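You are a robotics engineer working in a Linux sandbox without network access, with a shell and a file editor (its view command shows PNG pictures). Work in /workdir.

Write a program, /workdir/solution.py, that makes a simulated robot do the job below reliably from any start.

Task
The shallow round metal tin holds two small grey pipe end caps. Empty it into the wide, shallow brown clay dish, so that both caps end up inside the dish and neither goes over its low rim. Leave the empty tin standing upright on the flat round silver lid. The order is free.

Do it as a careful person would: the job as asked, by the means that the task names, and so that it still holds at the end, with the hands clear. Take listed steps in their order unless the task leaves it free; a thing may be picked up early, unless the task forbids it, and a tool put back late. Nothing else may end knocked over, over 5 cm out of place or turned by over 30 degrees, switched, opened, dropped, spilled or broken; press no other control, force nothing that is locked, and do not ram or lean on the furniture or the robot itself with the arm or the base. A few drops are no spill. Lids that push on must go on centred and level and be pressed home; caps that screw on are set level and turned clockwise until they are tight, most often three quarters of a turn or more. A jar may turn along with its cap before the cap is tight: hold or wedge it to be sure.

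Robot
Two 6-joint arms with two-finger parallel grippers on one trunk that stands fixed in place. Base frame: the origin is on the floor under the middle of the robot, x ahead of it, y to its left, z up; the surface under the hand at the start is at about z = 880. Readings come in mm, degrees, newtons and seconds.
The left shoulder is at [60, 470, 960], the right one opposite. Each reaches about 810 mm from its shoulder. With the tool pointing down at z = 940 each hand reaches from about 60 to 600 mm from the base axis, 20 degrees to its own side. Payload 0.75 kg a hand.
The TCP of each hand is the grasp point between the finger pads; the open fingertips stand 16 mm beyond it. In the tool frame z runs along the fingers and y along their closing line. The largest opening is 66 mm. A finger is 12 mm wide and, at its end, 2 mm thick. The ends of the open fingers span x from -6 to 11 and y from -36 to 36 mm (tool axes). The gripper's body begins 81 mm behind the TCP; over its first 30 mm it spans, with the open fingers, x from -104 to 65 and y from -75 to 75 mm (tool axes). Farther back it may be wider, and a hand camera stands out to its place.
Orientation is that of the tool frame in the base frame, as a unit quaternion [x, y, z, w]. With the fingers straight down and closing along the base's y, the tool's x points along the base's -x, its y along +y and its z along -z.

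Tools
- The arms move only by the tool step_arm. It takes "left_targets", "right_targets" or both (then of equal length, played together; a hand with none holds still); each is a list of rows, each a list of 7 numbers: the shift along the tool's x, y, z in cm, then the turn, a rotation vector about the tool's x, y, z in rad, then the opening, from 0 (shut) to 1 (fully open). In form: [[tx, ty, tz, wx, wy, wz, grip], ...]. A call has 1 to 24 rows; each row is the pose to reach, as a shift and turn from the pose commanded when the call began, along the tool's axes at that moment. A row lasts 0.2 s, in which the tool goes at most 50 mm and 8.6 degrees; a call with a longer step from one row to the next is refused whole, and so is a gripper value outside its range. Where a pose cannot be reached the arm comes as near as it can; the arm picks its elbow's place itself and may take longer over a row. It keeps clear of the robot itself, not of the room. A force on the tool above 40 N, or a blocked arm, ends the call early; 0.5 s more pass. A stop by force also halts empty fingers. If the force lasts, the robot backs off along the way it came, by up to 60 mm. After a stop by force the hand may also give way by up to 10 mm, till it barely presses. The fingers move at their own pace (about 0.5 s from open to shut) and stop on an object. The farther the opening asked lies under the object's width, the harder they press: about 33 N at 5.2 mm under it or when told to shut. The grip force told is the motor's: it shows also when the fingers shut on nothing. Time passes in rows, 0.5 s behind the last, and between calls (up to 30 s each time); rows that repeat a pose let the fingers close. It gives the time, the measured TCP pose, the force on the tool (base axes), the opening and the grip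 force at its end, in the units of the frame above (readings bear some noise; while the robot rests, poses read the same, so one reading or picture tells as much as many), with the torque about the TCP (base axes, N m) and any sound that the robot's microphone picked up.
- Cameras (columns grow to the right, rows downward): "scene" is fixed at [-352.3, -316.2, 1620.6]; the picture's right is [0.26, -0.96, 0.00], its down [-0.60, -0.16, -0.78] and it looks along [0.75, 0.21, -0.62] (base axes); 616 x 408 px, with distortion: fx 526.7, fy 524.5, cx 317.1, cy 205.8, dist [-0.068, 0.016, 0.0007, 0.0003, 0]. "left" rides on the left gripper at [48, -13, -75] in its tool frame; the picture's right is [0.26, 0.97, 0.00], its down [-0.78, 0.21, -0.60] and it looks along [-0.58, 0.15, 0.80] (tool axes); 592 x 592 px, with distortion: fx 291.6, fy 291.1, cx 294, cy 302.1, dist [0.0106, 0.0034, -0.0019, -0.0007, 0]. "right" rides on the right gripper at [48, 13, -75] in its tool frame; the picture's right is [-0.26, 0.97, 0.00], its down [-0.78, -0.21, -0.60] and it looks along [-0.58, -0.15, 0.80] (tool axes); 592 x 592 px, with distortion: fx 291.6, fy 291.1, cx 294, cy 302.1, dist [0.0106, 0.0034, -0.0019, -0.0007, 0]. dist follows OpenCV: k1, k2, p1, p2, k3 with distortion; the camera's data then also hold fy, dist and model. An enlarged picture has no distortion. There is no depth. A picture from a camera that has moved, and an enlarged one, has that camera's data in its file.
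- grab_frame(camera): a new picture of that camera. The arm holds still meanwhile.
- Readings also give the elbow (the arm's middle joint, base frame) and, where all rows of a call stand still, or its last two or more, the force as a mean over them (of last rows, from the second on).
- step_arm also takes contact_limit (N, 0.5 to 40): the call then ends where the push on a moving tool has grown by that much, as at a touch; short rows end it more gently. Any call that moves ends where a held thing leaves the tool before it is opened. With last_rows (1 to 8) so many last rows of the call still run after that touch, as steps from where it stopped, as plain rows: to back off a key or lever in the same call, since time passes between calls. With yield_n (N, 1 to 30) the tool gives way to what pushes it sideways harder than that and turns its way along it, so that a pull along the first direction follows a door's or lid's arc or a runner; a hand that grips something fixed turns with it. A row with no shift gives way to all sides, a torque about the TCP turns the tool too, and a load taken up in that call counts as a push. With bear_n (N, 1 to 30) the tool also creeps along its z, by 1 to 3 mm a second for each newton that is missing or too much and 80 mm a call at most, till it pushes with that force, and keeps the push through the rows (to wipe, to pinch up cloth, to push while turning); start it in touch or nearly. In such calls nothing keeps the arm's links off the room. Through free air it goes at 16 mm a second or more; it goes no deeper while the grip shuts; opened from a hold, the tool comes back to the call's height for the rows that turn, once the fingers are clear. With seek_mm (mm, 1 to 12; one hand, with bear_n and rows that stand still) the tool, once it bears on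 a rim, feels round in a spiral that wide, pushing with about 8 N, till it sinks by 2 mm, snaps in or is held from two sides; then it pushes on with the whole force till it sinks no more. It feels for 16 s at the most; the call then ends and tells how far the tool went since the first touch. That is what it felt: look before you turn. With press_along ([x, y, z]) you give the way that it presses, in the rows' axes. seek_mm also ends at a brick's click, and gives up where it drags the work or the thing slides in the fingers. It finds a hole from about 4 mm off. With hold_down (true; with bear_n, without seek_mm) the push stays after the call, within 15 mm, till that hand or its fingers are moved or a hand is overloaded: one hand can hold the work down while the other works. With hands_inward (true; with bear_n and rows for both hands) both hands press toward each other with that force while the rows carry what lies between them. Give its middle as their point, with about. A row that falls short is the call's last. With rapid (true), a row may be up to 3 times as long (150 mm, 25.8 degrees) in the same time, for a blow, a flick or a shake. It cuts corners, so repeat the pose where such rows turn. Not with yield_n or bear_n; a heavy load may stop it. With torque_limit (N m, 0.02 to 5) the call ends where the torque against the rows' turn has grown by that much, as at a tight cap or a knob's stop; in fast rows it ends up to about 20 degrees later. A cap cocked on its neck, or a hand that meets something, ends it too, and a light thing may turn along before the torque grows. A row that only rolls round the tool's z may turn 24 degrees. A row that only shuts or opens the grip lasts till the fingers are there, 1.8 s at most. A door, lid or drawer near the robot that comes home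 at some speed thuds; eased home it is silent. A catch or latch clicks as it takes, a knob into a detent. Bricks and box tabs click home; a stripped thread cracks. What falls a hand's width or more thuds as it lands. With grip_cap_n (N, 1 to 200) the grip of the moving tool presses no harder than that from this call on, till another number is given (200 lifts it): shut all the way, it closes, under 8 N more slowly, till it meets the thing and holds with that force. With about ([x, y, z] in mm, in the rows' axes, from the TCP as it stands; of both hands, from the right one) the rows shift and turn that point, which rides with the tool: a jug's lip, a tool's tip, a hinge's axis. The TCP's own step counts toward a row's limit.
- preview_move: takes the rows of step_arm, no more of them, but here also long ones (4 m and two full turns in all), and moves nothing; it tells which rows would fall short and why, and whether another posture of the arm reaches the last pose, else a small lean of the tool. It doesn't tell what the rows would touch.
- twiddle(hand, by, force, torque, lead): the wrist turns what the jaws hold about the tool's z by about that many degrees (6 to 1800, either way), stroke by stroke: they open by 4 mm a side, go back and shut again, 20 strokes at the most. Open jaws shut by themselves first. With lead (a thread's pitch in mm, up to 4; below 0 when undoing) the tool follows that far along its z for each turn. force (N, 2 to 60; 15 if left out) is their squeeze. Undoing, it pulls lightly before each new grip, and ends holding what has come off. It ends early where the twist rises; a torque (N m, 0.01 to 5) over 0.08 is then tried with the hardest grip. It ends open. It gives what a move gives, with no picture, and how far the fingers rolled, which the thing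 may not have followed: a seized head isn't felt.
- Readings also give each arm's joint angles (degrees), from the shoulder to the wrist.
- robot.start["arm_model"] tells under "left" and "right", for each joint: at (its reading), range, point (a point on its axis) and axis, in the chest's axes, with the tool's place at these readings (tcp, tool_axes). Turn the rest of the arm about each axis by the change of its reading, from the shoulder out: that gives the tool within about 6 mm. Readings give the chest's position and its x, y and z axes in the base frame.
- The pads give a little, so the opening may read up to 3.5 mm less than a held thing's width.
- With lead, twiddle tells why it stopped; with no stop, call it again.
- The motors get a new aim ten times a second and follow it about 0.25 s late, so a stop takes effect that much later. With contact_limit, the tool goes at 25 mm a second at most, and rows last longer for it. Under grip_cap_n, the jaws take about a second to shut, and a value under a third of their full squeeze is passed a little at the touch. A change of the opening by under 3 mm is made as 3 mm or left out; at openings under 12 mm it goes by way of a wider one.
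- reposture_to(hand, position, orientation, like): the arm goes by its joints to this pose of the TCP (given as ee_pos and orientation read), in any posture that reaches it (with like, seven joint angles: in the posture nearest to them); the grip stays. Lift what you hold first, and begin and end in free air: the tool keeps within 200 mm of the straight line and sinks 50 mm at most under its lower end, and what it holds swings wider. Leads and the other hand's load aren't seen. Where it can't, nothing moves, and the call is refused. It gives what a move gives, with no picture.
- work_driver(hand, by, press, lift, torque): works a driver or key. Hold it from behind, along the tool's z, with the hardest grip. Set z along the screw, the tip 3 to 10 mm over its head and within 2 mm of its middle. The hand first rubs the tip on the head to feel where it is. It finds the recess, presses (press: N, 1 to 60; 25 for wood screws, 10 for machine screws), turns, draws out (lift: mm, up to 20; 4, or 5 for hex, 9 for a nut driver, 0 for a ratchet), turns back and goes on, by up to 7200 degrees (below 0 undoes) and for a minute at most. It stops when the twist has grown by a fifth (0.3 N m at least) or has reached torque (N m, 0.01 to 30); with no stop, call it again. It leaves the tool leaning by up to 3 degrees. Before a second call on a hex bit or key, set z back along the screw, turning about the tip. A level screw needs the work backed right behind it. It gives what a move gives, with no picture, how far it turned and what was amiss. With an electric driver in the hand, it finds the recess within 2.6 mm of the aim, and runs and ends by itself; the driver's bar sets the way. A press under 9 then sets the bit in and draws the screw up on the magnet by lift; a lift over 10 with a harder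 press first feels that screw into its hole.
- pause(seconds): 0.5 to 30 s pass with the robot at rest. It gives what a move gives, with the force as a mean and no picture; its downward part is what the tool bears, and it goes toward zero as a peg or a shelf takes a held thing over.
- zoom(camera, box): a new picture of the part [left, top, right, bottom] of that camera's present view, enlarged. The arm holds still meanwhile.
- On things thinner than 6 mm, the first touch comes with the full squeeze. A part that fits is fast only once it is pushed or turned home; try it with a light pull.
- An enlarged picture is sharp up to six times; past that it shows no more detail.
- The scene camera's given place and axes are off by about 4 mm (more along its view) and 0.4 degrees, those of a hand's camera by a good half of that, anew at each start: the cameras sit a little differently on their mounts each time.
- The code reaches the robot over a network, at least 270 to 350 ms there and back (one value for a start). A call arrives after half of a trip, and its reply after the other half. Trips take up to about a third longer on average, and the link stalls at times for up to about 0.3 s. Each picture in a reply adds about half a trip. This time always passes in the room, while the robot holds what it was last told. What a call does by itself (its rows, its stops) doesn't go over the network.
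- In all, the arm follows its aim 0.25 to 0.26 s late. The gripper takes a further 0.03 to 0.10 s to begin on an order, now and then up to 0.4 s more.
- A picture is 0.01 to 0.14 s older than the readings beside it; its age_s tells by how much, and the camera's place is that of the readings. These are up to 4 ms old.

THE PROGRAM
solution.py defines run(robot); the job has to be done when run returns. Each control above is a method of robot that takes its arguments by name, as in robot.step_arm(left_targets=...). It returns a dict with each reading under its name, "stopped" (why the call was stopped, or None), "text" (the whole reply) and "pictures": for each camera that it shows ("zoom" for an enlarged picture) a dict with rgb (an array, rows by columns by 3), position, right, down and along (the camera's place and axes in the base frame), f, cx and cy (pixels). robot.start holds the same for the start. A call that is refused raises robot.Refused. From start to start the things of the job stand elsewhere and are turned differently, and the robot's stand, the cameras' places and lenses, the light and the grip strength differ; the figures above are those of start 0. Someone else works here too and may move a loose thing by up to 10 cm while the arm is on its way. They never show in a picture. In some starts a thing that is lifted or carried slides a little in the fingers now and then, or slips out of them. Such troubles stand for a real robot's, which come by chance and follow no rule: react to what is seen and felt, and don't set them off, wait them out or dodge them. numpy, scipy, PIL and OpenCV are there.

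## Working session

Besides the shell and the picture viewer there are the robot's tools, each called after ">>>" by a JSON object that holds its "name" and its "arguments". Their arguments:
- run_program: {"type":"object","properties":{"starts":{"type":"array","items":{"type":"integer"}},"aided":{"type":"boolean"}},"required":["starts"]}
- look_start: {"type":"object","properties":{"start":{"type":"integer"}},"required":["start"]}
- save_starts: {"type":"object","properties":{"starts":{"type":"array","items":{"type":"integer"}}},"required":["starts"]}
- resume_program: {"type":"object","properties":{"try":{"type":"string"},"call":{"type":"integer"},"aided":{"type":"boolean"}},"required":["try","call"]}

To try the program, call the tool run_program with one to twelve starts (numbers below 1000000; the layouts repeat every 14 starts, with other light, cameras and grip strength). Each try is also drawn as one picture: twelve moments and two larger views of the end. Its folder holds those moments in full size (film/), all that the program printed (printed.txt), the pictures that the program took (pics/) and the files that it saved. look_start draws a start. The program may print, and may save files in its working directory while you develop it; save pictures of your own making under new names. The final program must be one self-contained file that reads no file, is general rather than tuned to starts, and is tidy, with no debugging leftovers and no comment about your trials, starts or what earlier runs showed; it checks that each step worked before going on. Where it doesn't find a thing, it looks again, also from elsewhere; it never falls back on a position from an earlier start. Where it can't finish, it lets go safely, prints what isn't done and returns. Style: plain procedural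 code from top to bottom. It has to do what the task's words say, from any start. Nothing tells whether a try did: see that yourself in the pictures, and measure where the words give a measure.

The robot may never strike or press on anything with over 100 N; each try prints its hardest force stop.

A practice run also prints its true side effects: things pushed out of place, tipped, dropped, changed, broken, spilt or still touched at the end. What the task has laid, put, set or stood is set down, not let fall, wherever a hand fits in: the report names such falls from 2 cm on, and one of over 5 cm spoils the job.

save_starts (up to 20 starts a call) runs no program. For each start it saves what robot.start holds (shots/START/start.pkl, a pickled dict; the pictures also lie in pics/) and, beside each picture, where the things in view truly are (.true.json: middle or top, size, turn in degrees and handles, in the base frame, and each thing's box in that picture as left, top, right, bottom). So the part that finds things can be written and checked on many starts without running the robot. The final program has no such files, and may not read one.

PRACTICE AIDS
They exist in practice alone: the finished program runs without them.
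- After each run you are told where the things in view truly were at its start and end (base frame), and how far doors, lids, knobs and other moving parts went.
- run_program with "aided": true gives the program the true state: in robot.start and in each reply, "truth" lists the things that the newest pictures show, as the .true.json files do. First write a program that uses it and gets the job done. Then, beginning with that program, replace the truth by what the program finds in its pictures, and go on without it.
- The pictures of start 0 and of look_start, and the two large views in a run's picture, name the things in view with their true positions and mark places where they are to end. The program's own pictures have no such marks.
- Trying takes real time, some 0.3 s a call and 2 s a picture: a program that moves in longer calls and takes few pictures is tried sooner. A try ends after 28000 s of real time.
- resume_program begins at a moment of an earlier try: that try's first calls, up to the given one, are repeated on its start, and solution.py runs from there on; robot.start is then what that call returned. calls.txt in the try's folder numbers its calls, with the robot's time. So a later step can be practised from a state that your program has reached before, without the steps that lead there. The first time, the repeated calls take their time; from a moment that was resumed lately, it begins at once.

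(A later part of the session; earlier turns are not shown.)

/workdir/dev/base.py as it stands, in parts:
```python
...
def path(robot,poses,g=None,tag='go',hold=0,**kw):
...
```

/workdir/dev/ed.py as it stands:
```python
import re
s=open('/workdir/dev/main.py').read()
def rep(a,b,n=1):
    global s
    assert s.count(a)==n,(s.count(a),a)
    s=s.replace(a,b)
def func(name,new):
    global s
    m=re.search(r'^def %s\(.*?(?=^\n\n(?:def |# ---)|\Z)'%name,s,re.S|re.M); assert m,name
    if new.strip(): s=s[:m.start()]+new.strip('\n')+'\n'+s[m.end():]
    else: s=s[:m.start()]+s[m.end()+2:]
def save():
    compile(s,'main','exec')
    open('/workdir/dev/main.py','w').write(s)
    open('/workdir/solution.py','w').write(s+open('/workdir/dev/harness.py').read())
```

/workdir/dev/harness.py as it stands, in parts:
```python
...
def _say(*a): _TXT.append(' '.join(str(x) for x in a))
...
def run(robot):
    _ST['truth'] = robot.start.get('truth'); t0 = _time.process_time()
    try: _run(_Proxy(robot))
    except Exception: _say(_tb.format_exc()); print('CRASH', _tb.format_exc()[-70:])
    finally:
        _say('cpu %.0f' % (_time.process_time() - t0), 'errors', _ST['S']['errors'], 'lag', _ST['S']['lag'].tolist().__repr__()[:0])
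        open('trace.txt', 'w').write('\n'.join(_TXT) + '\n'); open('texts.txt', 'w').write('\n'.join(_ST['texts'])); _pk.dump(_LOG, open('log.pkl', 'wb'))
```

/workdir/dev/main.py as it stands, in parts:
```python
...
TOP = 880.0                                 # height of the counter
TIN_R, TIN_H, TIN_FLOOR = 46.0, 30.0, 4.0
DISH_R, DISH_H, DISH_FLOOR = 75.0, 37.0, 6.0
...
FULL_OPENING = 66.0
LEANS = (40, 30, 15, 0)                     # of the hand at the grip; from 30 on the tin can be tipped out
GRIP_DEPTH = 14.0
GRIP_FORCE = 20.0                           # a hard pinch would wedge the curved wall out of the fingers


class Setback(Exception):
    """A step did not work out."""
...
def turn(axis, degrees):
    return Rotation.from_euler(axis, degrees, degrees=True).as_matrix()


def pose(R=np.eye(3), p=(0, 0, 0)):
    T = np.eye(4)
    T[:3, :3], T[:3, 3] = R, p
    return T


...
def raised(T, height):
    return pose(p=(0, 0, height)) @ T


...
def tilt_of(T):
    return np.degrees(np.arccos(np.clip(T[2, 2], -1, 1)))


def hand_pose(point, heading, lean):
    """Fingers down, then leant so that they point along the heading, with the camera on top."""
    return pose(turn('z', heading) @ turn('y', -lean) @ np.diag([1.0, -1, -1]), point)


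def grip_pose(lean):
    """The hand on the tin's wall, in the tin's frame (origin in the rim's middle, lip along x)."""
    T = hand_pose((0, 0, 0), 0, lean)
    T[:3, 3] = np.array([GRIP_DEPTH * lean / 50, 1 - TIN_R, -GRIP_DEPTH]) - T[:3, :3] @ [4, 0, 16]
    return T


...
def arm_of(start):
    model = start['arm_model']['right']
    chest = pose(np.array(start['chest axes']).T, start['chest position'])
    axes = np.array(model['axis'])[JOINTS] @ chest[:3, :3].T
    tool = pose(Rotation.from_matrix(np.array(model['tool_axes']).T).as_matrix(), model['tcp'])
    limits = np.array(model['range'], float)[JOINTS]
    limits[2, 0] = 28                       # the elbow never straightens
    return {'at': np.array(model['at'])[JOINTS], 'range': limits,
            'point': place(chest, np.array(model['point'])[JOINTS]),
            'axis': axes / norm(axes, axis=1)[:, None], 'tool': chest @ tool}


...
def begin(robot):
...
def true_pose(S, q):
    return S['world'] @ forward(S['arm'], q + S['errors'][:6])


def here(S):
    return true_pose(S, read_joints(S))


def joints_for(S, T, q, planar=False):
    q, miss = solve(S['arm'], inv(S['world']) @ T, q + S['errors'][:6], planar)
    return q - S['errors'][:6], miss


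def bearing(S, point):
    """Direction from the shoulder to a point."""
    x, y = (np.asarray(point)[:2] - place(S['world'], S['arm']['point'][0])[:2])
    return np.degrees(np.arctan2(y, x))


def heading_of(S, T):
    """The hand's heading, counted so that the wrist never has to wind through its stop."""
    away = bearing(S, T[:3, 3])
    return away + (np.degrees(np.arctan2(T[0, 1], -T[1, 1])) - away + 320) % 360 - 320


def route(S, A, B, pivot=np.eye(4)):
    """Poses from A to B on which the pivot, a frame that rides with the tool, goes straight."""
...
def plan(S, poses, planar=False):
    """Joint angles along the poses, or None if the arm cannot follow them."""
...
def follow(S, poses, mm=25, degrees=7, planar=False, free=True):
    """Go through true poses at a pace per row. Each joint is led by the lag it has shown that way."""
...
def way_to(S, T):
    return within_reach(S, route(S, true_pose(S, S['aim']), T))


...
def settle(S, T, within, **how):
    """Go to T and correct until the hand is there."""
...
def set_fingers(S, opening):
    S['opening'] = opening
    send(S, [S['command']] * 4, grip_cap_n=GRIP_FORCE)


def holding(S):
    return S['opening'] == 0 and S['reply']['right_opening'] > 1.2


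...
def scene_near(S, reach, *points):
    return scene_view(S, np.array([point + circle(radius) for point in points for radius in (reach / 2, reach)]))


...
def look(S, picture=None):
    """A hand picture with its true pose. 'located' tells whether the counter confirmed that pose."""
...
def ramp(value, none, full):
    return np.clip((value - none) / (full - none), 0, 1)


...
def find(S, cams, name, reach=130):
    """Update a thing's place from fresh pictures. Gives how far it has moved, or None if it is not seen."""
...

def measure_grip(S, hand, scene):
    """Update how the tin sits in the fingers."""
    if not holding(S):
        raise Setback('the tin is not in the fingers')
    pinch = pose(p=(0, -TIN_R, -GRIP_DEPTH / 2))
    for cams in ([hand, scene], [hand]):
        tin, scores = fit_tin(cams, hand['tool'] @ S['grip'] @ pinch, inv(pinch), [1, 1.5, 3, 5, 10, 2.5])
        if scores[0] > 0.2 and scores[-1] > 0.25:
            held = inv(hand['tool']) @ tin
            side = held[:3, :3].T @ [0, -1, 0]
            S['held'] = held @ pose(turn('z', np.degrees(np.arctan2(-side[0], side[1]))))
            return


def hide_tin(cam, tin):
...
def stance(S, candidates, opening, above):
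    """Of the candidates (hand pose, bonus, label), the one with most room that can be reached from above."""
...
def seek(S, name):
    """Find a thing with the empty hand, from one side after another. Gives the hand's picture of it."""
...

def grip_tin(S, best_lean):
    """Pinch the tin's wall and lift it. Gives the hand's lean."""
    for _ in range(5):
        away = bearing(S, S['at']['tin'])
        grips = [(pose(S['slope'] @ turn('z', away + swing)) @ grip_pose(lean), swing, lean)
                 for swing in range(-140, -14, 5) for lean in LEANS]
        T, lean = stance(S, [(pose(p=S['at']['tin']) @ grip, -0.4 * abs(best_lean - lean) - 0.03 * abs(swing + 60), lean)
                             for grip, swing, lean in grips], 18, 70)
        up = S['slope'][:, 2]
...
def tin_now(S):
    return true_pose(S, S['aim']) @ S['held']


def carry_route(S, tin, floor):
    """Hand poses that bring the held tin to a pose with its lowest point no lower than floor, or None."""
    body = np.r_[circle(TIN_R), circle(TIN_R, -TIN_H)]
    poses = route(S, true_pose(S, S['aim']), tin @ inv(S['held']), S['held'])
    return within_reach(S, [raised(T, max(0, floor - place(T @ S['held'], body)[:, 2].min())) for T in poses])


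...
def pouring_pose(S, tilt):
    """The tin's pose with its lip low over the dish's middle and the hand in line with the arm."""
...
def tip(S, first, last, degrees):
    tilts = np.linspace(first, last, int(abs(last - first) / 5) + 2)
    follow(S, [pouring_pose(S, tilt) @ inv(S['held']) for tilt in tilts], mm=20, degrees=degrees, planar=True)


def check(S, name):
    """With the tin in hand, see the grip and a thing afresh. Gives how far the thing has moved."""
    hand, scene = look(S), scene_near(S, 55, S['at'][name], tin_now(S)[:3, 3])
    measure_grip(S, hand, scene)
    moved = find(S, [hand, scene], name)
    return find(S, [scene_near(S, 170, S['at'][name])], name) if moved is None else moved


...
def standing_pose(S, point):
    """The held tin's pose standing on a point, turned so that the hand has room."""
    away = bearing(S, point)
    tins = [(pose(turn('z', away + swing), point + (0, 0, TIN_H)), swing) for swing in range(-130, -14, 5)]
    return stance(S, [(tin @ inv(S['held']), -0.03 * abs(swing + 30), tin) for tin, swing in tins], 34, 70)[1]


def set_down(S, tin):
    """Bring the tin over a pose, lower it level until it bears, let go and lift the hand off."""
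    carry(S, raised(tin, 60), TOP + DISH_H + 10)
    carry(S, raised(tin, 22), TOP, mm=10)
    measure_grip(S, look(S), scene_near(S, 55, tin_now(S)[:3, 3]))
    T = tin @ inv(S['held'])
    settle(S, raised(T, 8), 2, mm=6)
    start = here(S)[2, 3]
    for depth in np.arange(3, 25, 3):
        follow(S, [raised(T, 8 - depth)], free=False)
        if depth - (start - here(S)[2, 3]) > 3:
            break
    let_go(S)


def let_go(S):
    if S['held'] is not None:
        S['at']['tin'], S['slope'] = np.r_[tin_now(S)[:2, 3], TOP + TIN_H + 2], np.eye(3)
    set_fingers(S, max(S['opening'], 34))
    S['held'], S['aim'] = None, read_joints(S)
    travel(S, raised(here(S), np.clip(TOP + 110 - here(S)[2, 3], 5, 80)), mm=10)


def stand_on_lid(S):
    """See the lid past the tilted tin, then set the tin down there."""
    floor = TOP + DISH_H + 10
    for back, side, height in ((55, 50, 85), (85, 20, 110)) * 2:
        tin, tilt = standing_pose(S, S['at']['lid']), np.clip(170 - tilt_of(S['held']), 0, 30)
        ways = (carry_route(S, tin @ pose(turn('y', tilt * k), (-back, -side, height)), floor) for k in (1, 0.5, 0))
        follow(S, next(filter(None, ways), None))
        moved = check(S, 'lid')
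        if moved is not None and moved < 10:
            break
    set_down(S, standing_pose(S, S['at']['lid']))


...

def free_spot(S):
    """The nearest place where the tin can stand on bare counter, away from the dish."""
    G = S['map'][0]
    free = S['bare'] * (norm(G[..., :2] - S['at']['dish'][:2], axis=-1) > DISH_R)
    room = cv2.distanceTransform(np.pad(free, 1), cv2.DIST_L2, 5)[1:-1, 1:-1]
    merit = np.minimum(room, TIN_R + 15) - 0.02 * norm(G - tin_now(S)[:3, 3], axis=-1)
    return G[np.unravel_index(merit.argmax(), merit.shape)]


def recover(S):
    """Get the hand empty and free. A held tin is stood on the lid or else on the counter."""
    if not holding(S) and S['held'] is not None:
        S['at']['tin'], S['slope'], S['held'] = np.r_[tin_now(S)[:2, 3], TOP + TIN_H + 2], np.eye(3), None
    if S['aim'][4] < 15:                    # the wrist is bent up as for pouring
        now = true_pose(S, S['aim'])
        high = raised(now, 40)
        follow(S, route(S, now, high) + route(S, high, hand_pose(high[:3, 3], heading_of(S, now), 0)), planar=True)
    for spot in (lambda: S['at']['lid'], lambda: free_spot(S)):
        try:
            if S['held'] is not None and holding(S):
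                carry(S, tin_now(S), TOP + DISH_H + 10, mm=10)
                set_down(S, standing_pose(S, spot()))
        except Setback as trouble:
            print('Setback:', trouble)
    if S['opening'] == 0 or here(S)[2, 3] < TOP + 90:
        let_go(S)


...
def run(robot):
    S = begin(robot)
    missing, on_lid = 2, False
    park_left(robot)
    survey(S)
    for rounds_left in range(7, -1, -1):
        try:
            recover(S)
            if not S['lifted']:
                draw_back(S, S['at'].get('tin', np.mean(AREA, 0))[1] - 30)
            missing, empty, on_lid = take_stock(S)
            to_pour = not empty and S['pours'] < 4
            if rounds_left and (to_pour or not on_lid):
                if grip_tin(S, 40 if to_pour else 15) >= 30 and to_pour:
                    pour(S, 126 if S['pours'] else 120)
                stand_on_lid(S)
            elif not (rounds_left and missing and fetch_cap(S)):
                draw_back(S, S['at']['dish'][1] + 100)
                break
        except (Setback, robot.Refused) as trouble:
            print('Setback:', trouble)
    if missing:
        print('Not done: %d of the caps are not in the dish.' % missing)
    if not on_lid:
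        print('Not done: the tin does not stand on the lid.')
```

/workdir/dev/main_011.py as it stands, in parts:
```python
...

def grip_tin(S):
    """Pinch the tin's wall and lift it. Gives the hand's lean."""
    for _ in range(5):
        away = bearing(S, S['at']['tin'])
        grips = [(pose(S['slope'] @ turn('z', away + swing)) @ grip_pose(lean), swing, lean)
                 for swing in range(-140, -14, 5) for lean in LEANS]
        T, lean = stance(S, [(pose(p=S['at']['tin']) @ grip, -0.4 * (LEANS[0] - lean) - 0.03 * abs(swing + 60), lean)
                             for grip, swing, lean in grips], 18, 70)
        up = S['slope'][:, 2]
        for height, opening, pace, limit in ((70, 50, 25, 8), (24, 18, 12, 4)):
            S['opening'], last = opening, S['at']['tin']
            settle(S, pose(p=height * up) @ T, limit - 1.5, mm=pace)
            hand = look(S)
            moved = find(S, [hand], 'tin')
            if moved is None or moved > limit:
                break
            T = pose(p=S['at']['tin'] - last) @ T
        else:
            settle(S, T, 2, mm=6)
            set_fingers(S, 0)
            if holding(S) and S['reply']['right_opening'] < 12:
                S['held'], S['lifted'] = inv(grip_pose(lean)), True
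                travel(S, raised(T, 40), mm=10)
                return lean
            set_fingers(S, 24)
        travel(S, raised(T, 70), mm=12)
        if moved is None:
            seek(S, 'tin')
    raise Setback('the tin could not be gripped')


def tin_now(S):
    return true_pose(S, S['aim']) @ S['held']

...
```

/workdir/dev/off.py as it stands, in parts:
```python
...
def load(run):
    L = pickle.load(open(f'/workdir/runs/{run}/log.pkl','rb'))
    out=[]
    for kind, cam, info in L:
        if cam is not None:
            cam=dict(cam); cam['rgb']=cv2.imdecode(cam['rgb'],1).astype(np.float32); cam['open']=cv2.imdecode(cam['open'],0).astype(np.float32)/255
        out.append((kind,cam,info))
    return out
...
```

```bash
cd /workdir; grep -n -A8 "^#5[12] " runs/016_start59/texts.txt | cut -c1-220 | grep -v "^.*left" | head -24; cat > dev/p2.py <<'E'
import sys,pickle,json,glob; sys.path.insert(0,'/workdir/dev')
import numpy as np, main as m
from numpy.linalg import inv
np.set_printoptions(precision=0,suppress=True,linewidth=200)
class R: pass
for st in range(14):
    r=R(); r.start=pickle.load(open('/workdir/shots/%d/start.pkl'%st,'rb')); S=m.begin(r)
    if st==0: print(S['arm']['range'].tolist())
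    th={}
    for f in glob.glob('/workdir/shots/%d/**/*.true.json'%st,recursive=True):
        j=json.load(open(f)); j=j if isinstance(j,list) else j.get('things',j)
        for t in j: th[t['name']]=np.array(t['centre'])
    out=[]
    for name,z in (('pad tin',910),('tin lid',914)):
        if name not in th: out.append('?'); continue
        p=np.r_[th[name][:2],z]; o=[]
        for lean in (28,20,12,4):
            ok=[]
            for sw in range(-130,-14,5):
                T=m.pose(m.turn('z',m.bearing(S,p)+sw),p)@m.grip_pose(lean)
                q0=np.array([m.bearing(S,p),25,80,-20,70,-40+sw])
                if all(m.joints_for(S,m.raised(T,h),q0)[1]<3 for h in (0,70)): ok.append(sw)
            o.append('%d..%d'%(ok[0],ok[-1]) if ok else '-')
        out.append('%s %s'%(p[:2],' '.join(o)))
    print(st,' | '.join(out))
E
python dev/p2.py
```

```text
569:#51 step_arm rows 2: clock: 112.0
--
589:#52 step_arm rows 4: clock: 113.7
[[-175.0, 175.0], [-104.0, 70.0], [28.0, 178.0], [-175.0, 175.0], [-105.0, 126.0], [-175.0, 175.0]]
0 [ 365. -159.] -130..-15 -130..-15 -130..-15 -130..-15 | [375. -66.] -130..-15 -130..-15 -130..-15 -130..-15
1 [ 560. -170.] -100..-15 -100..-15 -105..-15 -120..-15 | [544. -63.] -70..-15 -60..-15 - -
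2 [ 560. -170.] -100..-15 -100..-15 -110..-15 -120..-15 | [543. -66.] -70..-15 -65..-15 - -
3 [ 477. -162.] -130..-15 -130..-15 -130..-15 -130..-15 | [475. -66.] -100..-15 -105..-15 -110..-15 -125..-15
4 [ 460. -170.] -130..-15 -130..-15 -130..-15 -130..-15 | [447. -48.] -105..-15 -110..-15 -115..-15 -130..-15
5 [ 460. -220.] -130..-15 -130..-15 -130..-15 -130..-15 | [439. -61.] -110..-15 -120..-15 -130..-15 -130..-15
6 [ 338. -220.] -130..-15 -130..-15 -130..-15 -130..-15 | [ 375. -116.] -130..-15 -130..-15 -130..-15 -130..-15
7 [ 460. -170.] -130..-15 -130..-15 -130..-15 -130..-15 | [448. -40.] -100..-15 -105..-15 -110..-15 -125..-15
8 [ 460. -170.] -130..-15 -130..-15 -130..-15 -130..-15 | [441.  -9.] -90..-15 -90..-15 -90..-15 -95..-40
9 [ 486. -162.] -130..-15 -130..-15 -130..-15 -130..-15 | [494. -37.] -80..-15 -80..-15 -70..-20 -
10 [ 460. -170.] -130..-15 -130..-15 -130..-15 -130..-15 | [452. -45.] -100..-15 -105..-15 -110..-15 -125..-15
11 [ 460. -220.] -130..-15 -130..-15 -130..-15 -130..-15 | [448. -68.] -110..-15 -115..-15 -130..-15 -130..-15
12 [ 460. -170.] -130..-15 -130..-15 -130..-15 -130..-15 | [440. -37.] -100..-15 -105..-15 -115..-15 -130..-15
13 [ 460. -170.] -130..-15 -130..-15 -130..-15 -130..-15 | [441. -42.] -105..-15 -105..-15 -115..-15 -130..-15
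```

```bash
cd /workdir && sed -n 569,610p runs/016_start59/texts.txt | grep -E "^#|right" | cut -c1-200; cat > dev/p3.py <<'E'
import sys,pickle,json,glob; sys.path.insert(0,'/workdir/dev')
import numpy as np, main as m
class R: pass
r=R(); r.start=pickle.load(open('/workdir/shots/1/start.pkl','rb')); S=m.begin(r)
p=np.r_[544,-63,914.]
for h,back in ((0,0),(25,0),(45,0),(70,0),(45,20),(60,30)):
    o=[]
    for lean in (28,20,16,12,8,4,0):
        ok=[]
        for sw in range(-130,-14,5):
            T=m.pose(m.turn('z',m.bearing(S,p)+sw),p-m.turn('z',m.bearing(S,p))@[back,0,0])@m.grip_pose(lean)
            q0=np.array([m.bearing(S,p),25,80,-20,70,-40+sw])
            if m.joints_for(S,m.raised(T,h),q0)[1]<3: ok.append(sw)
        o.append('%d:%d..%d'%(lean,ok[0],ok[-1]) if ok else '%d:-'%lean)
    print(h,back,' '.join(o))
E
python dev/p3.py
```

```text
#51 step_arm rows 2: clock: 112.0
right_ee_pos: [490.6, -109.7, 924.8]
right_orientation: [0.934, 0.236, 0.257, -0.073]
right_ft_force: [0.2, -0.1, 19.5]
right_torque: [-0.15, 0.22, -0.06]
right_opening: 1.9
right_finger_force: 17.9
right_joint angles: [42.1, 25.2, 0.0, 86.4, -10.0, 38.4, -160.1]
right_elbow: [195.0, -348.1, 1206.0]
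right joints allow a turn about the tool's z of: [330.0, -10.0]
#52 step_arm rows 4: clock: 113.7
right_ee_pos: [490.8, -109.8, 924.9]
right_orientation: [0.934, 0.236, 0.257, -0.073]
right_ft_force: [-0.8, 0.1, 1.2]
right_mean force: [-0.72, -0.75, 0.53]
right_torque: [-0.15, 0.07, 0.0]
right_opening: 33.8
right_finger_force: 0.1
right_joint angles: [42.1, 25.1, 0.0, 86.4, -10.0, 38.3, -160.1]
right_elbow: [195.0, -348.1, 1206.0]
right hand out of reach, approached as far as the arm can: row 1 (row 1: the arm can't take that pose from this posture; short by 0.0 mm and 4.0 degrees)
right joints allow a turn about the tool's z of: [330.0, -10.0]
0 0 28:-80..-15 20:-80..-15 16:-80..-15 12:-75..-15 8:-70..-40 4:- 0:-
25 0 28:-80..-15 20:-75..-15 16:-70..-15 12:-65..-25 8:- 4:- 0:-
45 0 28:-75..-15 20:-70..-15 16:-65..-15 12:- 8:- 4:- 0:-
70 0 28:-70..-15 20:-60..-15 16:-45..-30 12:- 8:- 4:- 0:-
45 20 28:-85..-15 20:-85..-15 16:-85..-15 12:-85..-15 8:-85..-25 4:-80..-55 0:-
60 30 28:-90..-15 20:-90..-15 16:-90..-15 12:-90..-15 8:-90..-20 4:-95..-45 0:-100..-70
```

```bash
cd /workdir && cp dev/main.py dev/main_016.py && python - <<'E'
exec(open('/workdir/dev/ed.py').read())
rep('''LEANS = (40, 30, 15, 0)                     # of the hand at the grip; from 30 on the tin can be tipped out
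GRIP_DEPTH = 14.0
GRIP_FORCE = 20.0                           # a hard pinch would wedge the curved wall out of the fingers
''','''BEST_LEAN = 28                              # of the hand at the grip; more would wedge the curved wall out
POURING_LEAN = 12                           # with less, the hand keeps the tin's lip too high over the dish
GRIP_DEPTH = 17.0
GRIP_FORCE = 28.0
CARRY_FLOOR = TOP + DISH_H + 10
''')
rep('''    limits[2, 0] = 28                       # the elbow never straightens
''','''    limits[2, 0] = 28                       # the elbow never straightens
    limits[5] *= 0.88                       # and the wrist stays off its stops
''')
func('travel','''
def travel(S, *goals, **how):
    """Go to the first of the goals that can be reached."""
    follow(S, next(filter(None, (way_to(S, T) for T in goals)), None), **how)


def unbend(S):
    """If the wrist is bent up, as for pouring, bring the fingers down again."""
    if S['aim'][4] < 25:
        now = true_pose(S, S['aim'])
        high = raised(now, 40)
        ways = (route(S, now, high) + route(S, high, hand_pose(high[:3, 3], heading_of(S, now), lean))
                for lean in (0, -15, -30, -45))
        follow(S, next((way for way in ways if plan(S, way, True) is not None), None), planar=True)
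''')
func('grip_tin','''
def grip_tin(S):
    """Pinch the tin's wall and lift it."""
    for _ in range(5):
        away = bearing(S, S['at']['tin'])
        grips = [(pose(S['slope'] @ turn('z', away + swing), S['at']['tin']) @ grip_pose(lean),
                  -0.5 * abs(BEST_LEAN - lean) - 0.03 * abs(swing + 60), lean)
                 for swing in range(-140, -14, 5) for lean in (38, BEST_LEAN, 18, 0)]
        T, lean = stance(S, grips, 18, 70)
        up = S['slope'][:, 2]
        for height, opening, pace, limit in ((70, 50, 25, 8), (27, 18, 12, 4)):
            S['opening'], last = opening, S['at']['tin']
            settle(S, pose(p=height * up) @ T, limit - 1.5, mm=pace)
            moved = find(S, [look(S)], 'tin')
            if moved is None or moved > limit:
                break
            T = pose(p=S['at']['tin'] - last) @ T
        else:
            travel(S, T, mm=6, free=False)
            if here(S)[2, 3] < T[2, 3] + 6:
                settle(S, T, 2)
                set_fingers(S, 0)
                if holding(S) and S['reply']['right_opening'] < 12:
                    S['grip'], S['held'], S['lifted'] = inv(grip_pose(lean)), inv(grip_pose(lean)), True
                    travel(S, raised(T, 40), mm=10)
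                    return
                set_fingers(S, 24)
            S['blocked'].append(T)
        travel(S, raised(T, 70), mm=12)
        if moved is None:
            seek(S, 'tin')
    raise Setback('the tin could not be gripped')
''')
rep("def carry_route(S, tin, floor):","def carry_route(S, tin, floor=CARRY_FLOOR):")
func('carry','''
def carry(S, *goals, floor=CARRY_FLOOR, **how):
    """Bring the held tin to the first of the goals that can be reached."""
    follow(S, next(filter(None, (carry_route(S, tin, floor) for tin in goals)), None), **how)
''')
func('pour','''
def pour(S, least_lean):
    """Tip the held tin over the dish and bring it back."""
    check(S, 'dish')
    carry(S, tin_now(S), mm=10)
    for _ in range(4):
        carry(S, *[pouring_pose(S, tilt) for tilt in (25, 35, 45, 55, 65)])
        tilt = tilt_of(tin_now(S))
        moved = check(S, 'dish')
        if moved is None:
            raise Setback('the dish is not where it was')
        if 180 - tilt_of(S['held']) < least_lean:
            raise Setback('the tin has turned in the fingers')
        if moved < 10:
            break
    else:
        raise Setback('the dish does not stay in one place')
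    steepest = 126 if S['pours'] else 120
    S['pours'] += 1
    tip(S, tilt_of(tin_now(S)), 85, 6)
    tip(S, 85, steepest, 2.5)
    S['reply'] = S['robot'].pause(seconds=1)
    tip(S, steepest, tilt + 5, 7)
    unbend(S)
    carry(S, tin_now(S), mm=10)
    measure_grip(S)
''')
rep('''def measure_grip(S, hand, scene):
    """Update how the tin sits in the fingers."""
    if not holding(S):
        raise Setback('the tin is not in the fingers')
''','''def measure_grip(S, *also):
    """Update how the tin sits in the fingers. Gives the pictures; that of the scene also shows the given points."""
    hand, scene = look(S), scene_near(S, 55, tin_now(S)[:3, 3], *also)
    if not holding(S):
        raise Setback('the tin is not in the fingers')
''')
rep('''np.degrees(np.arctan2(-side[0], side[1]))))
            return
''','''np.degrees(np.arctan2(-side[0], side[1]))))
            break
    return [hand, scene]
''')
func('check','''
def check(S, name):
    """With the tin in hand, see the grip and a thing afresh. Gives how far the thing has moved."""
    moved = find(S, measure_grip(S, S['at'][name]), name)
    return find(S, [scene_near(S, 170, S['at'][name])], name) if moved is None else moved
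''')
rep("for tin, swing in tins], 34, 70)[1]","for tin, swing in tins], 34, 25)[1]")
func('set_down','''
def set_down(S, tin):
    """Bring the tin over a pose, lower it level until it bears, let go and lift the hand off."""
    inward = turn('z', bearing(S, tin[:3, 3])) @ [-1, 0, 0]
    carry(S, *[pose(p=inward * back) @ raised(tin, 50) for back in (0, 15, 30)])
    carry(S, raised(tin, 25), floor=TOP, mm=10)
    measure_grip(S)
    T = tin @ inv(S['held'])
    settle(S, raised(T, 13), 2, mm=6)
    start = here(S)[2, 3]
    for depth in np.arange(4, 30, 3):
        follow(S, [raised(T, 13 - depth)], free=False)
        if depth - (start - here(S)[2, 3]) > 3:
            break
    let_go(S)
''')
rep('''    travel(S, raised(here(S), np.clip(TOP + 110 - here(S)[2, 3], 5, 80)), mm=10)''',
'''    lift = np.clip(TOP + 110 - here(S)[2, 3], 5, 80)
    travel(S, *[raised(here(S), lift * k) for k in (1, 0.7, 0.5, 0.3, 0)], mm=10)''')
func('stand_on_lid','''
def stand_on_lid(S):
    """See the lid past the tilted tin, then set the tin down there."""
    for back, side, height in ((55, 50, 65), (85, 20, 90)) * 2:
        tin, tilt = standing_pose(S, S['at']['lid']), np.clip(175 - tilt_of(S['held']), 0, 30)
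        carry(S, *[tin @ pose(turn('y', tilt * k), (-back, -side, height)) for k in (1, 0.5, 0)])
        moved = check(S, 'lid')
        if moved is not None and moved < 10:
            break
    set_down(S, standing_pose(S, S['at']['lid']))
''')
func('free_spot','''
def free_spot(S):
    """The nearest place in easy reach where the tin can stand on bare counter, away from the dish."""
    G = S['map'][0]
    free = S['bare'] * (norm(G[..., :2] - S['at']['dish'][:2], axis=-1) > DISH_R)
    room = cv2.distanceTransform(np.pad(free, 1), cv2.DIST_L2, 5)[1:-1, 1:-1]
    reach = norm(G[..., :2] - S['arm']['point'][0, :2], axis=-1)
    merit = np.minimum(room, TIN_R + 15) - 0.02 * norm(G - tin_now(S)[:3, 3], axis=-1) - 20 * ramp(reach, 550, 600)
    return G[np.unravel_index(merit.argmax(), merit.shape)]
''')
rep('''    if S['aim'][4] < 15:                    # the wrist is bent up as for pouring
        now = true_pose(S, S['aim'])
        high = raised(now, 40)
        follow(S, route(S, now, high) + route(S, high, hand_pose(high[:3, 3], heading_of(S, now), 0)), planar=True)
''','''    unbend(S)
''')
rep("carry(S, tin_now(S), TOP + DISH_H + 10, mm=10)","carry(S, tin_now(S), mm=10)")
rep('''                if grip_tin(S, 40 if to_pour else 15) >= 30 and to_pour:
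                    pour(S, 126 if S['pours'] else 120)
''','''                grip_tin(S)
                if to_pour:
                    pour(S, POURING_LEAN if rounds_left > 3 else 0)
''')
save()
E
grep -n "floor\b" dev/main.py | head -20; python -m pyflakes dev/main.py 2>/dev/null | head
```

```text
683:    """Fit the tin's rim and floor. The tin is at anchor @ change @ offset; spread is the change's likely size."""
841:def carry_route(S, tin, floor=CARRY_FLOOR):
842:    """Hand poses that bring the held tin to a pose with its lowest point no lower than floor, or None."""
845:    return within_reach(S, [raised(T, max(0, floor - place(T @ S['held'], body)[:, 2].min())) for T in poses])
848:def carry(S, *goals, floor=CARRY_FLOOR, **how):
850:    follow(S, next(filter(None, (carry_route(S, tin, floor) for tin in goals)), None), **how)
922:    carry(S, raised(tin, 25), floor=TOP, mm=10)
```

```bash
cd /workdir; sed -i "s/^def run(robot):\n    _ST/XX/" dev/harness.py; python - <<'E'
p='/workdir/dev/harness.py'; h=open(p).read()
if 'getcwd' not in h:
    h=h.replace("_say('cpu %.0f'","_say(__import__('os').getcwd(), 'cpu %.0f'")
open(p,'w').write(h)
E
cat dev/main.py dev/harness.py > solution.py
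```

```text
(no output)
```

>>> {"name": "run_program", "arguments": {"starts": [58,59,63,62,65], "aided": true}}

```text
start 58: the program ran to its end; ended at 124 s after 61 calls; force stops 0; side effects: none; picture: runs/018_start58/film.png
truly, at the start (base frame, mm): pipe end cap middle [560.0, -150.0, 893.0], turned -90.0 degrees; clay dish middle [560.0, -310.0, 898.0], turned -90.0 degrees; pipe end cap middle [560.0, -190.0, 893.0], turned -90.0 degrees; pad tin middle [560.0, -170.0, 895.0], turned -90.0 degrees; tin lid middle [543.0, -66.0, 882.0], turned -8.0 degrees; duct tape middle [436.0, -7.0, 905.0], turned -90.0 degrees; forty millimetre deck screw middle [418.0, -361.0, 883.0], turned -60.0 degrees; forty millimetre deck screw middle [466.0, -343.0, 883.0], turned -20.0 degrees; forty millimetre deck screw middle [412.0, -85.0, 883.0], turned -72.0 degrees; forty millimetre deck screw middle [455.0, -80.0, 883.0], turned -5.0 degrees; motor oil can middle [555.0, -515.0, 1047.0], turned -94.0 degrees; drip emitter middle [596.0, 69.0, 890.0], turned -90.0 degrees; pole clamp middle [653.0, -55.0, 1059.0], turned -90.0 degrees; rusty nipple middle [659.0, -204.0, 894.0], turned -102.0 degrees; corroded flat bar middle [721.0, -190.0, 912.0], turned -102.0 degrees; coffee maker stop button middle [771.0, -230.0, 1112.0], slid to -0.0 (shut 0.0, open 4.0)
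truly, at the end (base frame, mm): pipe end cap middle [515.0, -326.0, 895.0], turned -74.0 degrees; clay dish middle [560.0, -310.0, 898.0], turned -90.0 degrees; pipe end cap middle [585.0, -353.0, 895.0], turned 169.0 degrees; pad tin middle [540.0, -65.0, 899.0], turned -36.0 degrees; tin lid middle [543.0, -66.0, 882.0], turned -8.0 degrees; forty millimetre deck screw middle [412.0, -85.0, 883.0], turned -72.0 degrees; forty millimetre deck screw middle [418.0, -361.0, 883.0], turned -60.0 degrees; forty millimetre deck screw middle [455.0, -80.0, 883.0], turned -5.0 degrees; forty millimetre deck screw middle [466.0, -343.0, 883.0], turned -20.0 degrees; duct tape middle [436.0, -7.0, 905.0], turned -90.0 degrees; pole clamp middle [653.0, -55.0, 1059.0], turned -90.0 degrees; motor oil can middle [555.0, -515.0, 1047.0], turned -94.0 degrees; rusty nipple middle [659.0, -204.0, 894.0], turned -102.0 degrees
truly, parts that move: coffee maker stop button slides from 0 (shut) to 4 (open) mm: -0 at the start, -0 to -0 on the way, -0 at the end; brew button slides from 0 (shut) to 4 (open) mm: -0 at the start, -0 to -0 on the way, -0 at the end

start 59: the program ran to its end; ended at 127 s after 60 calls; force stops 0; side effects: none; picture: runs/018_start59/film.png
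truly, at the start (base frame, mm): pipe end cap middle [480.0, -142.0, 893.0], turned -98.0 degrees; clay dish middle [510.0, -310.0, 898.0], turned -90.0 degrees; pipe end cap middle [474.0, -182.0, 893.0], turned -98.0 degrees; pad tin middle [477.0, -162.0, 895.0], turned -98.0 degrees; tin lid middle [475.0, -66.0, 882.0], turned -90.0 degrees; duct tape middle [386.0, -7.0, 905.0], turned -90.0 degrees; forty millimetre deck screw middle [368.0, -361.0, 883.0], turned -60.0 degrees; forty millimetre deck screw middle [416.0, -343.0, 883.0], turned -20.0 degrees; forty millimetre deck screw middle [362.0, -85.0, 883.0], turned -72.0 degrees; forty millimetre deck screw middle [405.0, -80.0, 883.0], turned -5.0 degrees; motor oil can middle [505.0, -515.0, 1047.0], turned -94.0 degrees; drip emitter middle [546.0, 69.0, 890.0], turned -90.0 degrees; pole clamp middle [603.0, -55.0, 1059.0], turned -90.0 degrees; rusty nipple middle [609.0, -204.0, 894.0], turned -102.0 degrees; coffee maker stop button middle [721.0, -230.0, 1112.0], slid to -0.0 (shut 0.0, open 4.0); corroded flat bar middle [671.0, -190.0, 912.0], turned -102.0 degrees
truly, at the end (base frame, mm): pipe end cap middle [467.0, -335.0, 895.0], turned 109.0 degrees; clay dish middle [510.0, -310.0, 898.0], turned -90.0 degrees; pipe end cap middle [460.0, -307.0, 895.0], turned 98.0 degrees; pad tin middle [477.0, -63.0, 899.0], turned -58.0 degrees; tin lid middle [475.0, -66.0, 882.0], turned -90.0 degrees; forty millimetre deck screw middle [362.0, -85.0, 883.0], turned -72.0 degrees; forty millimetre deck screw middle [368.0, -361.0, 883.0], turned -60.0 degrees; forty millimetre deck screw middle [405.0, -80.0, 883.0], turned -5.0 degrees; forty millimetre deck screw middle [416.0, -343.0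, 883.0], turned -20.0 degrees; duct tape middle [386.0, -7.0, 905.0], turned -90.0 degrees; pole clamp middle [603.0, -55.0, 1059.0], turned -90.0 degrees; rusty nipple middle [609.0, -204.0, 894.0], turned -102.0 degrees; motor oil can middle [505.0, -515.0, 1047.0], turned -94.0 degrees; corroded flat bar middle [671.0, -190.0, 912.0], turned -102.0 degrees; old pipe middle [664.0, -188.0, 892.0], turned -89.0 degrees; coffee maker stop button middle [721.0, -230.0, 1112.0], slid to -0.0 (shut 0.0, open 4.0)
truly, parts that move: coffee maker stop button slides from 0 (shut) to 4 (open) mm: -0 at the start, -0 to -0 on the way, -0 at the end; brew button slides from 0 (shut) to 4 (open) mm: -0 at the start, -0 to -0 on the way, -0 at the end
Setback: a place is out of reach

start 63: the program ran to its end; ended at 126 s after 61 calls; force stops 0; side effects: none; picture: runs/018_start63/film.png
truly, at the start (base frame, mm): pipe end cap middle [460.0, -150.0, 893.0], turned -90.0 degrees; clay dish middle [460.0, -310.0, 898.0], turned -90.0 degrees; pipe end cap middle [460.0, -190.0, 893.0], turned -90.0 degrees; pad tin middle [460.0, -170.0, 895.0], turned -90.0 degrees; tin lid middle [448.0, -40.0, 882.0], turned -91.0 degrees; motor oil can middle [455.0, -515.0, 1047.0], turned -94.0 degrees; forty millimetre deck screw middle [318.0, -361.0, 883.0], turned -60.0 degrees; forty millimetre deck screw middle [366.0, -343.0, 883.0], turned -20.0 degrees; tap spout middle [632.0, 569.0, 976.0], turned to -40.0 degrees (shut -60.0, open 60.0); tap lever middle [726.0, 472.0, 998.0], turned to -0.0 degrees (shut 0.0, open 30.0); sprinkler base middle [640.0, -393.0, 931.0], turned -90.0 degrees; coffee maker stop button middle [671.0, -230.0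, 1112.0], slid to -0.0 (shut 0.0, open 4.0); black hose middle [638.0, -345.0, 913.0]; rusty nipple middle [559.0, -204.0, 894.0], turned -102.0 degrees; brew button middle [673.0, -190.0, 1112.0], slid to -0.0 (shut 0.0, open 4.0); forty millimetre deck screw middle [312.0, -85.0, 883.0], turned -72.0 degrees
truly, at the end (base frame, mm): pipe end cap middle [411.0, -325.0, 895.0], turned 122.0 degrees; clay dish middle [460.0, -310.0, 898.0], turned -90.0 degrees; pipe end cap middle [412.0, -293.0, 895.0], turned 166.0 degrees; pad tin middle [447.0, -42.0, 899.0], turned -32.0 degrees; forty millimetre deck screw middle [312.0, -85.0, 883.0], turned -72.0 degrees; forty millimetre deck screw middle [355.0, -80.0, 883.0], turned -5.0 degrees; forty millimetre deck screw middle [366.0, -343.0, 883.0], turned -20.0 degrees; forty millimetre deck screw middle [318.0, -361.0, 883.0], turned -60.0 degrees; duct tape middle [336.0, -7.0, 905.0], turned -90.0 degrees; tap spout middle [632.0, 569.0, 976.0], turned to -40.0 degrees (shut -60.0, open 60.0); pole clamp middle [553.0, -55.0, 1059.0], turned -90.0 degrees; rusty nipple middle [559.0, -204.0, 894.0], turned -102.0 degrees; motor oil can middle [455.0, -515.0, 1047.0], turned -94.0 degrees; tap lever middle [726.0, 472.0, 998.0], turned to -0.0 degrees (shut 0.0, open 30.0); corroded flat bar middle [621.0, -190.0, 912.0], turned -102.0 degrees; old pipe middle [614.0, -188.0, 892.0], turned -89.0 degrees
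truly, parts that move: tap spout turns from -60 (shut) to 60 (open) degrees: -40 at the start, -40 to -40 on the way, -40 at the end; tap lever turns from 0 (shut) to 30 (open) degrees: -0 at the start, -0 to -0 on the way, -0 at the end; coffee maker stop button slides from 0 (shut) to 4 (open) mm: -0 at the start, -0 to -0 on the way, -0 at the end; brew button slides from 0 (shut) to 4 (open) mm: -0 at the start, -0 to -0 on the way, -0 at the end

start 62: the program ran to its end; ended at 119 s after 56 calls; force stops 0; side effects: none; picture: runs/018_start62/film.png
truly, at the start (base frame, mm): pipe end cap middle [339.0, -200.0, 893.0], turned -92.0 degrees; clay dish middle [410.0, -360.0, 898.0], turned -90.0 degrees; pipe end cap middle [337.0, -240.0, 893.0], turned -92.0 degrees; pad tin middle [338.0, -220.0, 895.0], turned -92.0 degrees; tin lid middle [375.0, -116.0, 882.0], turned -90.0 degrees; motor oil can middle [405.0, -565.0, 1047.0], turned -94.0 degrees; forty millimetre deck screw middle [268.0, -411.0, 883.0], turned -60.0 degrees; forty millimetre deck screw middle [316.0, -393.0, 883.0], turned -20.0 degrees; tap spout middle [582.0, 519.0, 976.0], turned to -40.0 degrees (shut -60.0, open 60.0); forty millimetre deck screw middle [262.0, -135.0, 883.0], turned -72.0 degrees; coffee maker stop button middle [621.0, -280.0, 1112.0], slid to -0.0 (shut 0.0, open 4.0); forty millimetre deck screw middle [305.0, -130.0, 883.0], turned -5.0 degrees; rusty nipple middle [509.0, -254.0, 894.0], turned -102.0 degrees; brew button middle [623.0, -240.0, 1112.0], slid to -0.0 (shut 0.0, open 4.0); pole clamp middle [503.0, -105.0, 1059.0], turned -90.0 degrees; black hose middle [588.0, -395.0, 913.0]
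truly, at the end (base frame, mm): pipe end cap middle [384.0, -402.0, 895.0], turned -124.0 degrees; clay dish middle [410.0, -360.0, 898.0], turned -90.0 degrees; pipe end cap middle [358.0, -370.0, 895.0], turned -1.0 degrees; pad tin middle [375.0, -114.0, 899.0], turned -47.0 degrees; forty millimetre deck screw middle [262.0, -135.0, 883.0], turned -72.0 degrees; forty millimetre deck screw middle [305.0, -130.0, 883.0], turned -5.0 degrees; forty millimetre deck screw middle [316.0, -393.0, 883.0], turned -20.0 degrees; forty millimetre deck screw middle [268.0, -411.0, 883.0], turned -60.0 degrees; duct tape middle [286.0, -57.0, 905.0], turned -90.0 degrees; pole clamp middle [503.0, -105.0, 1059.0], turned -90.0 degrees; rusty nipple middle [509.0, -254.0, 894.0], turned -102.0 degrees; corroded flat bar middle [571.0, -240.0, 912.0], turned -102.0 degrees; tap spout middle [582.0, 519.0, 976.0], turned to -40.0 degrees (shut -60.0, open 60.0); old pipe middle [564.0, -238.0, 892.0], turned -89.0 degrees; coffee maker stop button middle [621.0, -280.0, 1112.0], slid to -0.0 (shut 0.0, open 4.0); motor oil can middle [405.0, -565.0, 1047.0], turned -94.0 degrees
truly, parts that move: tap spout turns from -60 (shut) to 60 (open) degrees: -40 at the start, -40 to -40 on the way, -40 at the end; coffee maker stop button slides from 0 (shut) to 4 (open) mm: -0 at the start, -0 to -0 on the way, -0 at the end; brew button slides from 0 (shut) to 4 (open) mm: -0 at the start, -0 to -0 on the way, -0 at the end
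Setback: a place is out of reach

start 65: the program ran to its end; ended at 146 s after 72 calls; force stops 0; side effects: none; picture: runs/018_start65/film.png
truly, at the start (base frame, mm): pipe end cap middle [482.0, -142.0, 893.0], turned -79.0 degrees; clay dish middle [510.0, -310.0, 898.0], turned -90.0 degrees; pipe end cap middle [490.0, -182.0, 893.0], turned -79.0 degrees; pad tin middle [486.0, -162.0, 895.0], turned -79.0 degrees; tin lid middle [494.0, -37.0, 882.0], turned 172.0 degrees; duct tape middle [386.0, -7.0, 905.0], turned -90.0 degrees; forty millimetre deck screw middle [368.0, -361.0, 883.0], turned -60.0 degrees; motor oil can middle [505.0, -515.0, 1047.0], turned -94.0 degrees; forty millimetre deck screw middle [416.0, -343.0, 883.0], turned -20.0 degrees; forty millimetre deck screw middle [362.0, -85.0, 883.0], turned -72.0 degrees; forty millimetre deck screw middle [405.0, -80.0, 883.0], turned -5.0 degrees; drip emitter middle [546.0, 69.0, 890.0], turned -90.0 degrees; pole clamp middle [603.0, -55.0, 1059.0], turned -90.0 degrees; rusty nipple middle [609.0, -204.0, 894.0], turned -102.0 degrees; coffee maker stop button middle [721.0, -230.0, 1112.0], slid to -0.0 (shut 0.0, open 4.0); brew button middle [723.0, -190.0, 1112.0], slid to -0.0 (shut 0.0, open 4.0)
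truly, at the end (base frame, mm): pipe end cap middle [488.0, -331.0, 893.0], turned 67.0 degrees; clay dish middle [510.0, -310.0, 898.0], turned -90.0 degrees; pipe end cap middle [479.0, -351.0, 895.0], turned -49.0 degrees; pad tin middle [497.0, -37.0, 899.0], turned -44.0 degrees; tin lid middle [494.0, -37.0, 882.0], turned 172.0 degrees; forty millimetre deck screw middle [362.0, -85.0, 883.0], turned -72.0 degrees; forty millimetre deck screw middle [368.0, -361.0, 883.0], turned -60.0 degrees; forty millimetre deck screw middle [405.0, -80.0, 883.0], turned -5.0 degrees; forty millimetre deck screw middle [416.0, -343.0, 883.0], turned -20.0 degrees; duct tape middle [386.0, -7.0, 905.0], turned -90.0 degrees; pole clamp middle [603.0, -55.0, 1059.0], turned -90.0 degrees; rusty nipple middle [609.0, -204.0, 894.0], turned -102.0 degrees; motor oil can middle [505.0, -515.0, 1047.0], turned -94.0 degrees; corroded flat bar middle [671.0, -190.0, 912.0], turned -102.0 degrees; old pipe middle [664.0, -188.0, 892.0], turned -89.0 degrees; drip emitter middle [546.0, 69.0, 890.0], turned -90.0 degrees
truly, parts that move: coffee maker stop button slides from 0 (shut) to 4 (open) mm: -0 at the start, -0 to -0 on the way, -0 at the end; brew button slides from 0 (shut) to 4 (open) mm: -0 at the start, -0 to -0 on the way, -0 at the end
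```

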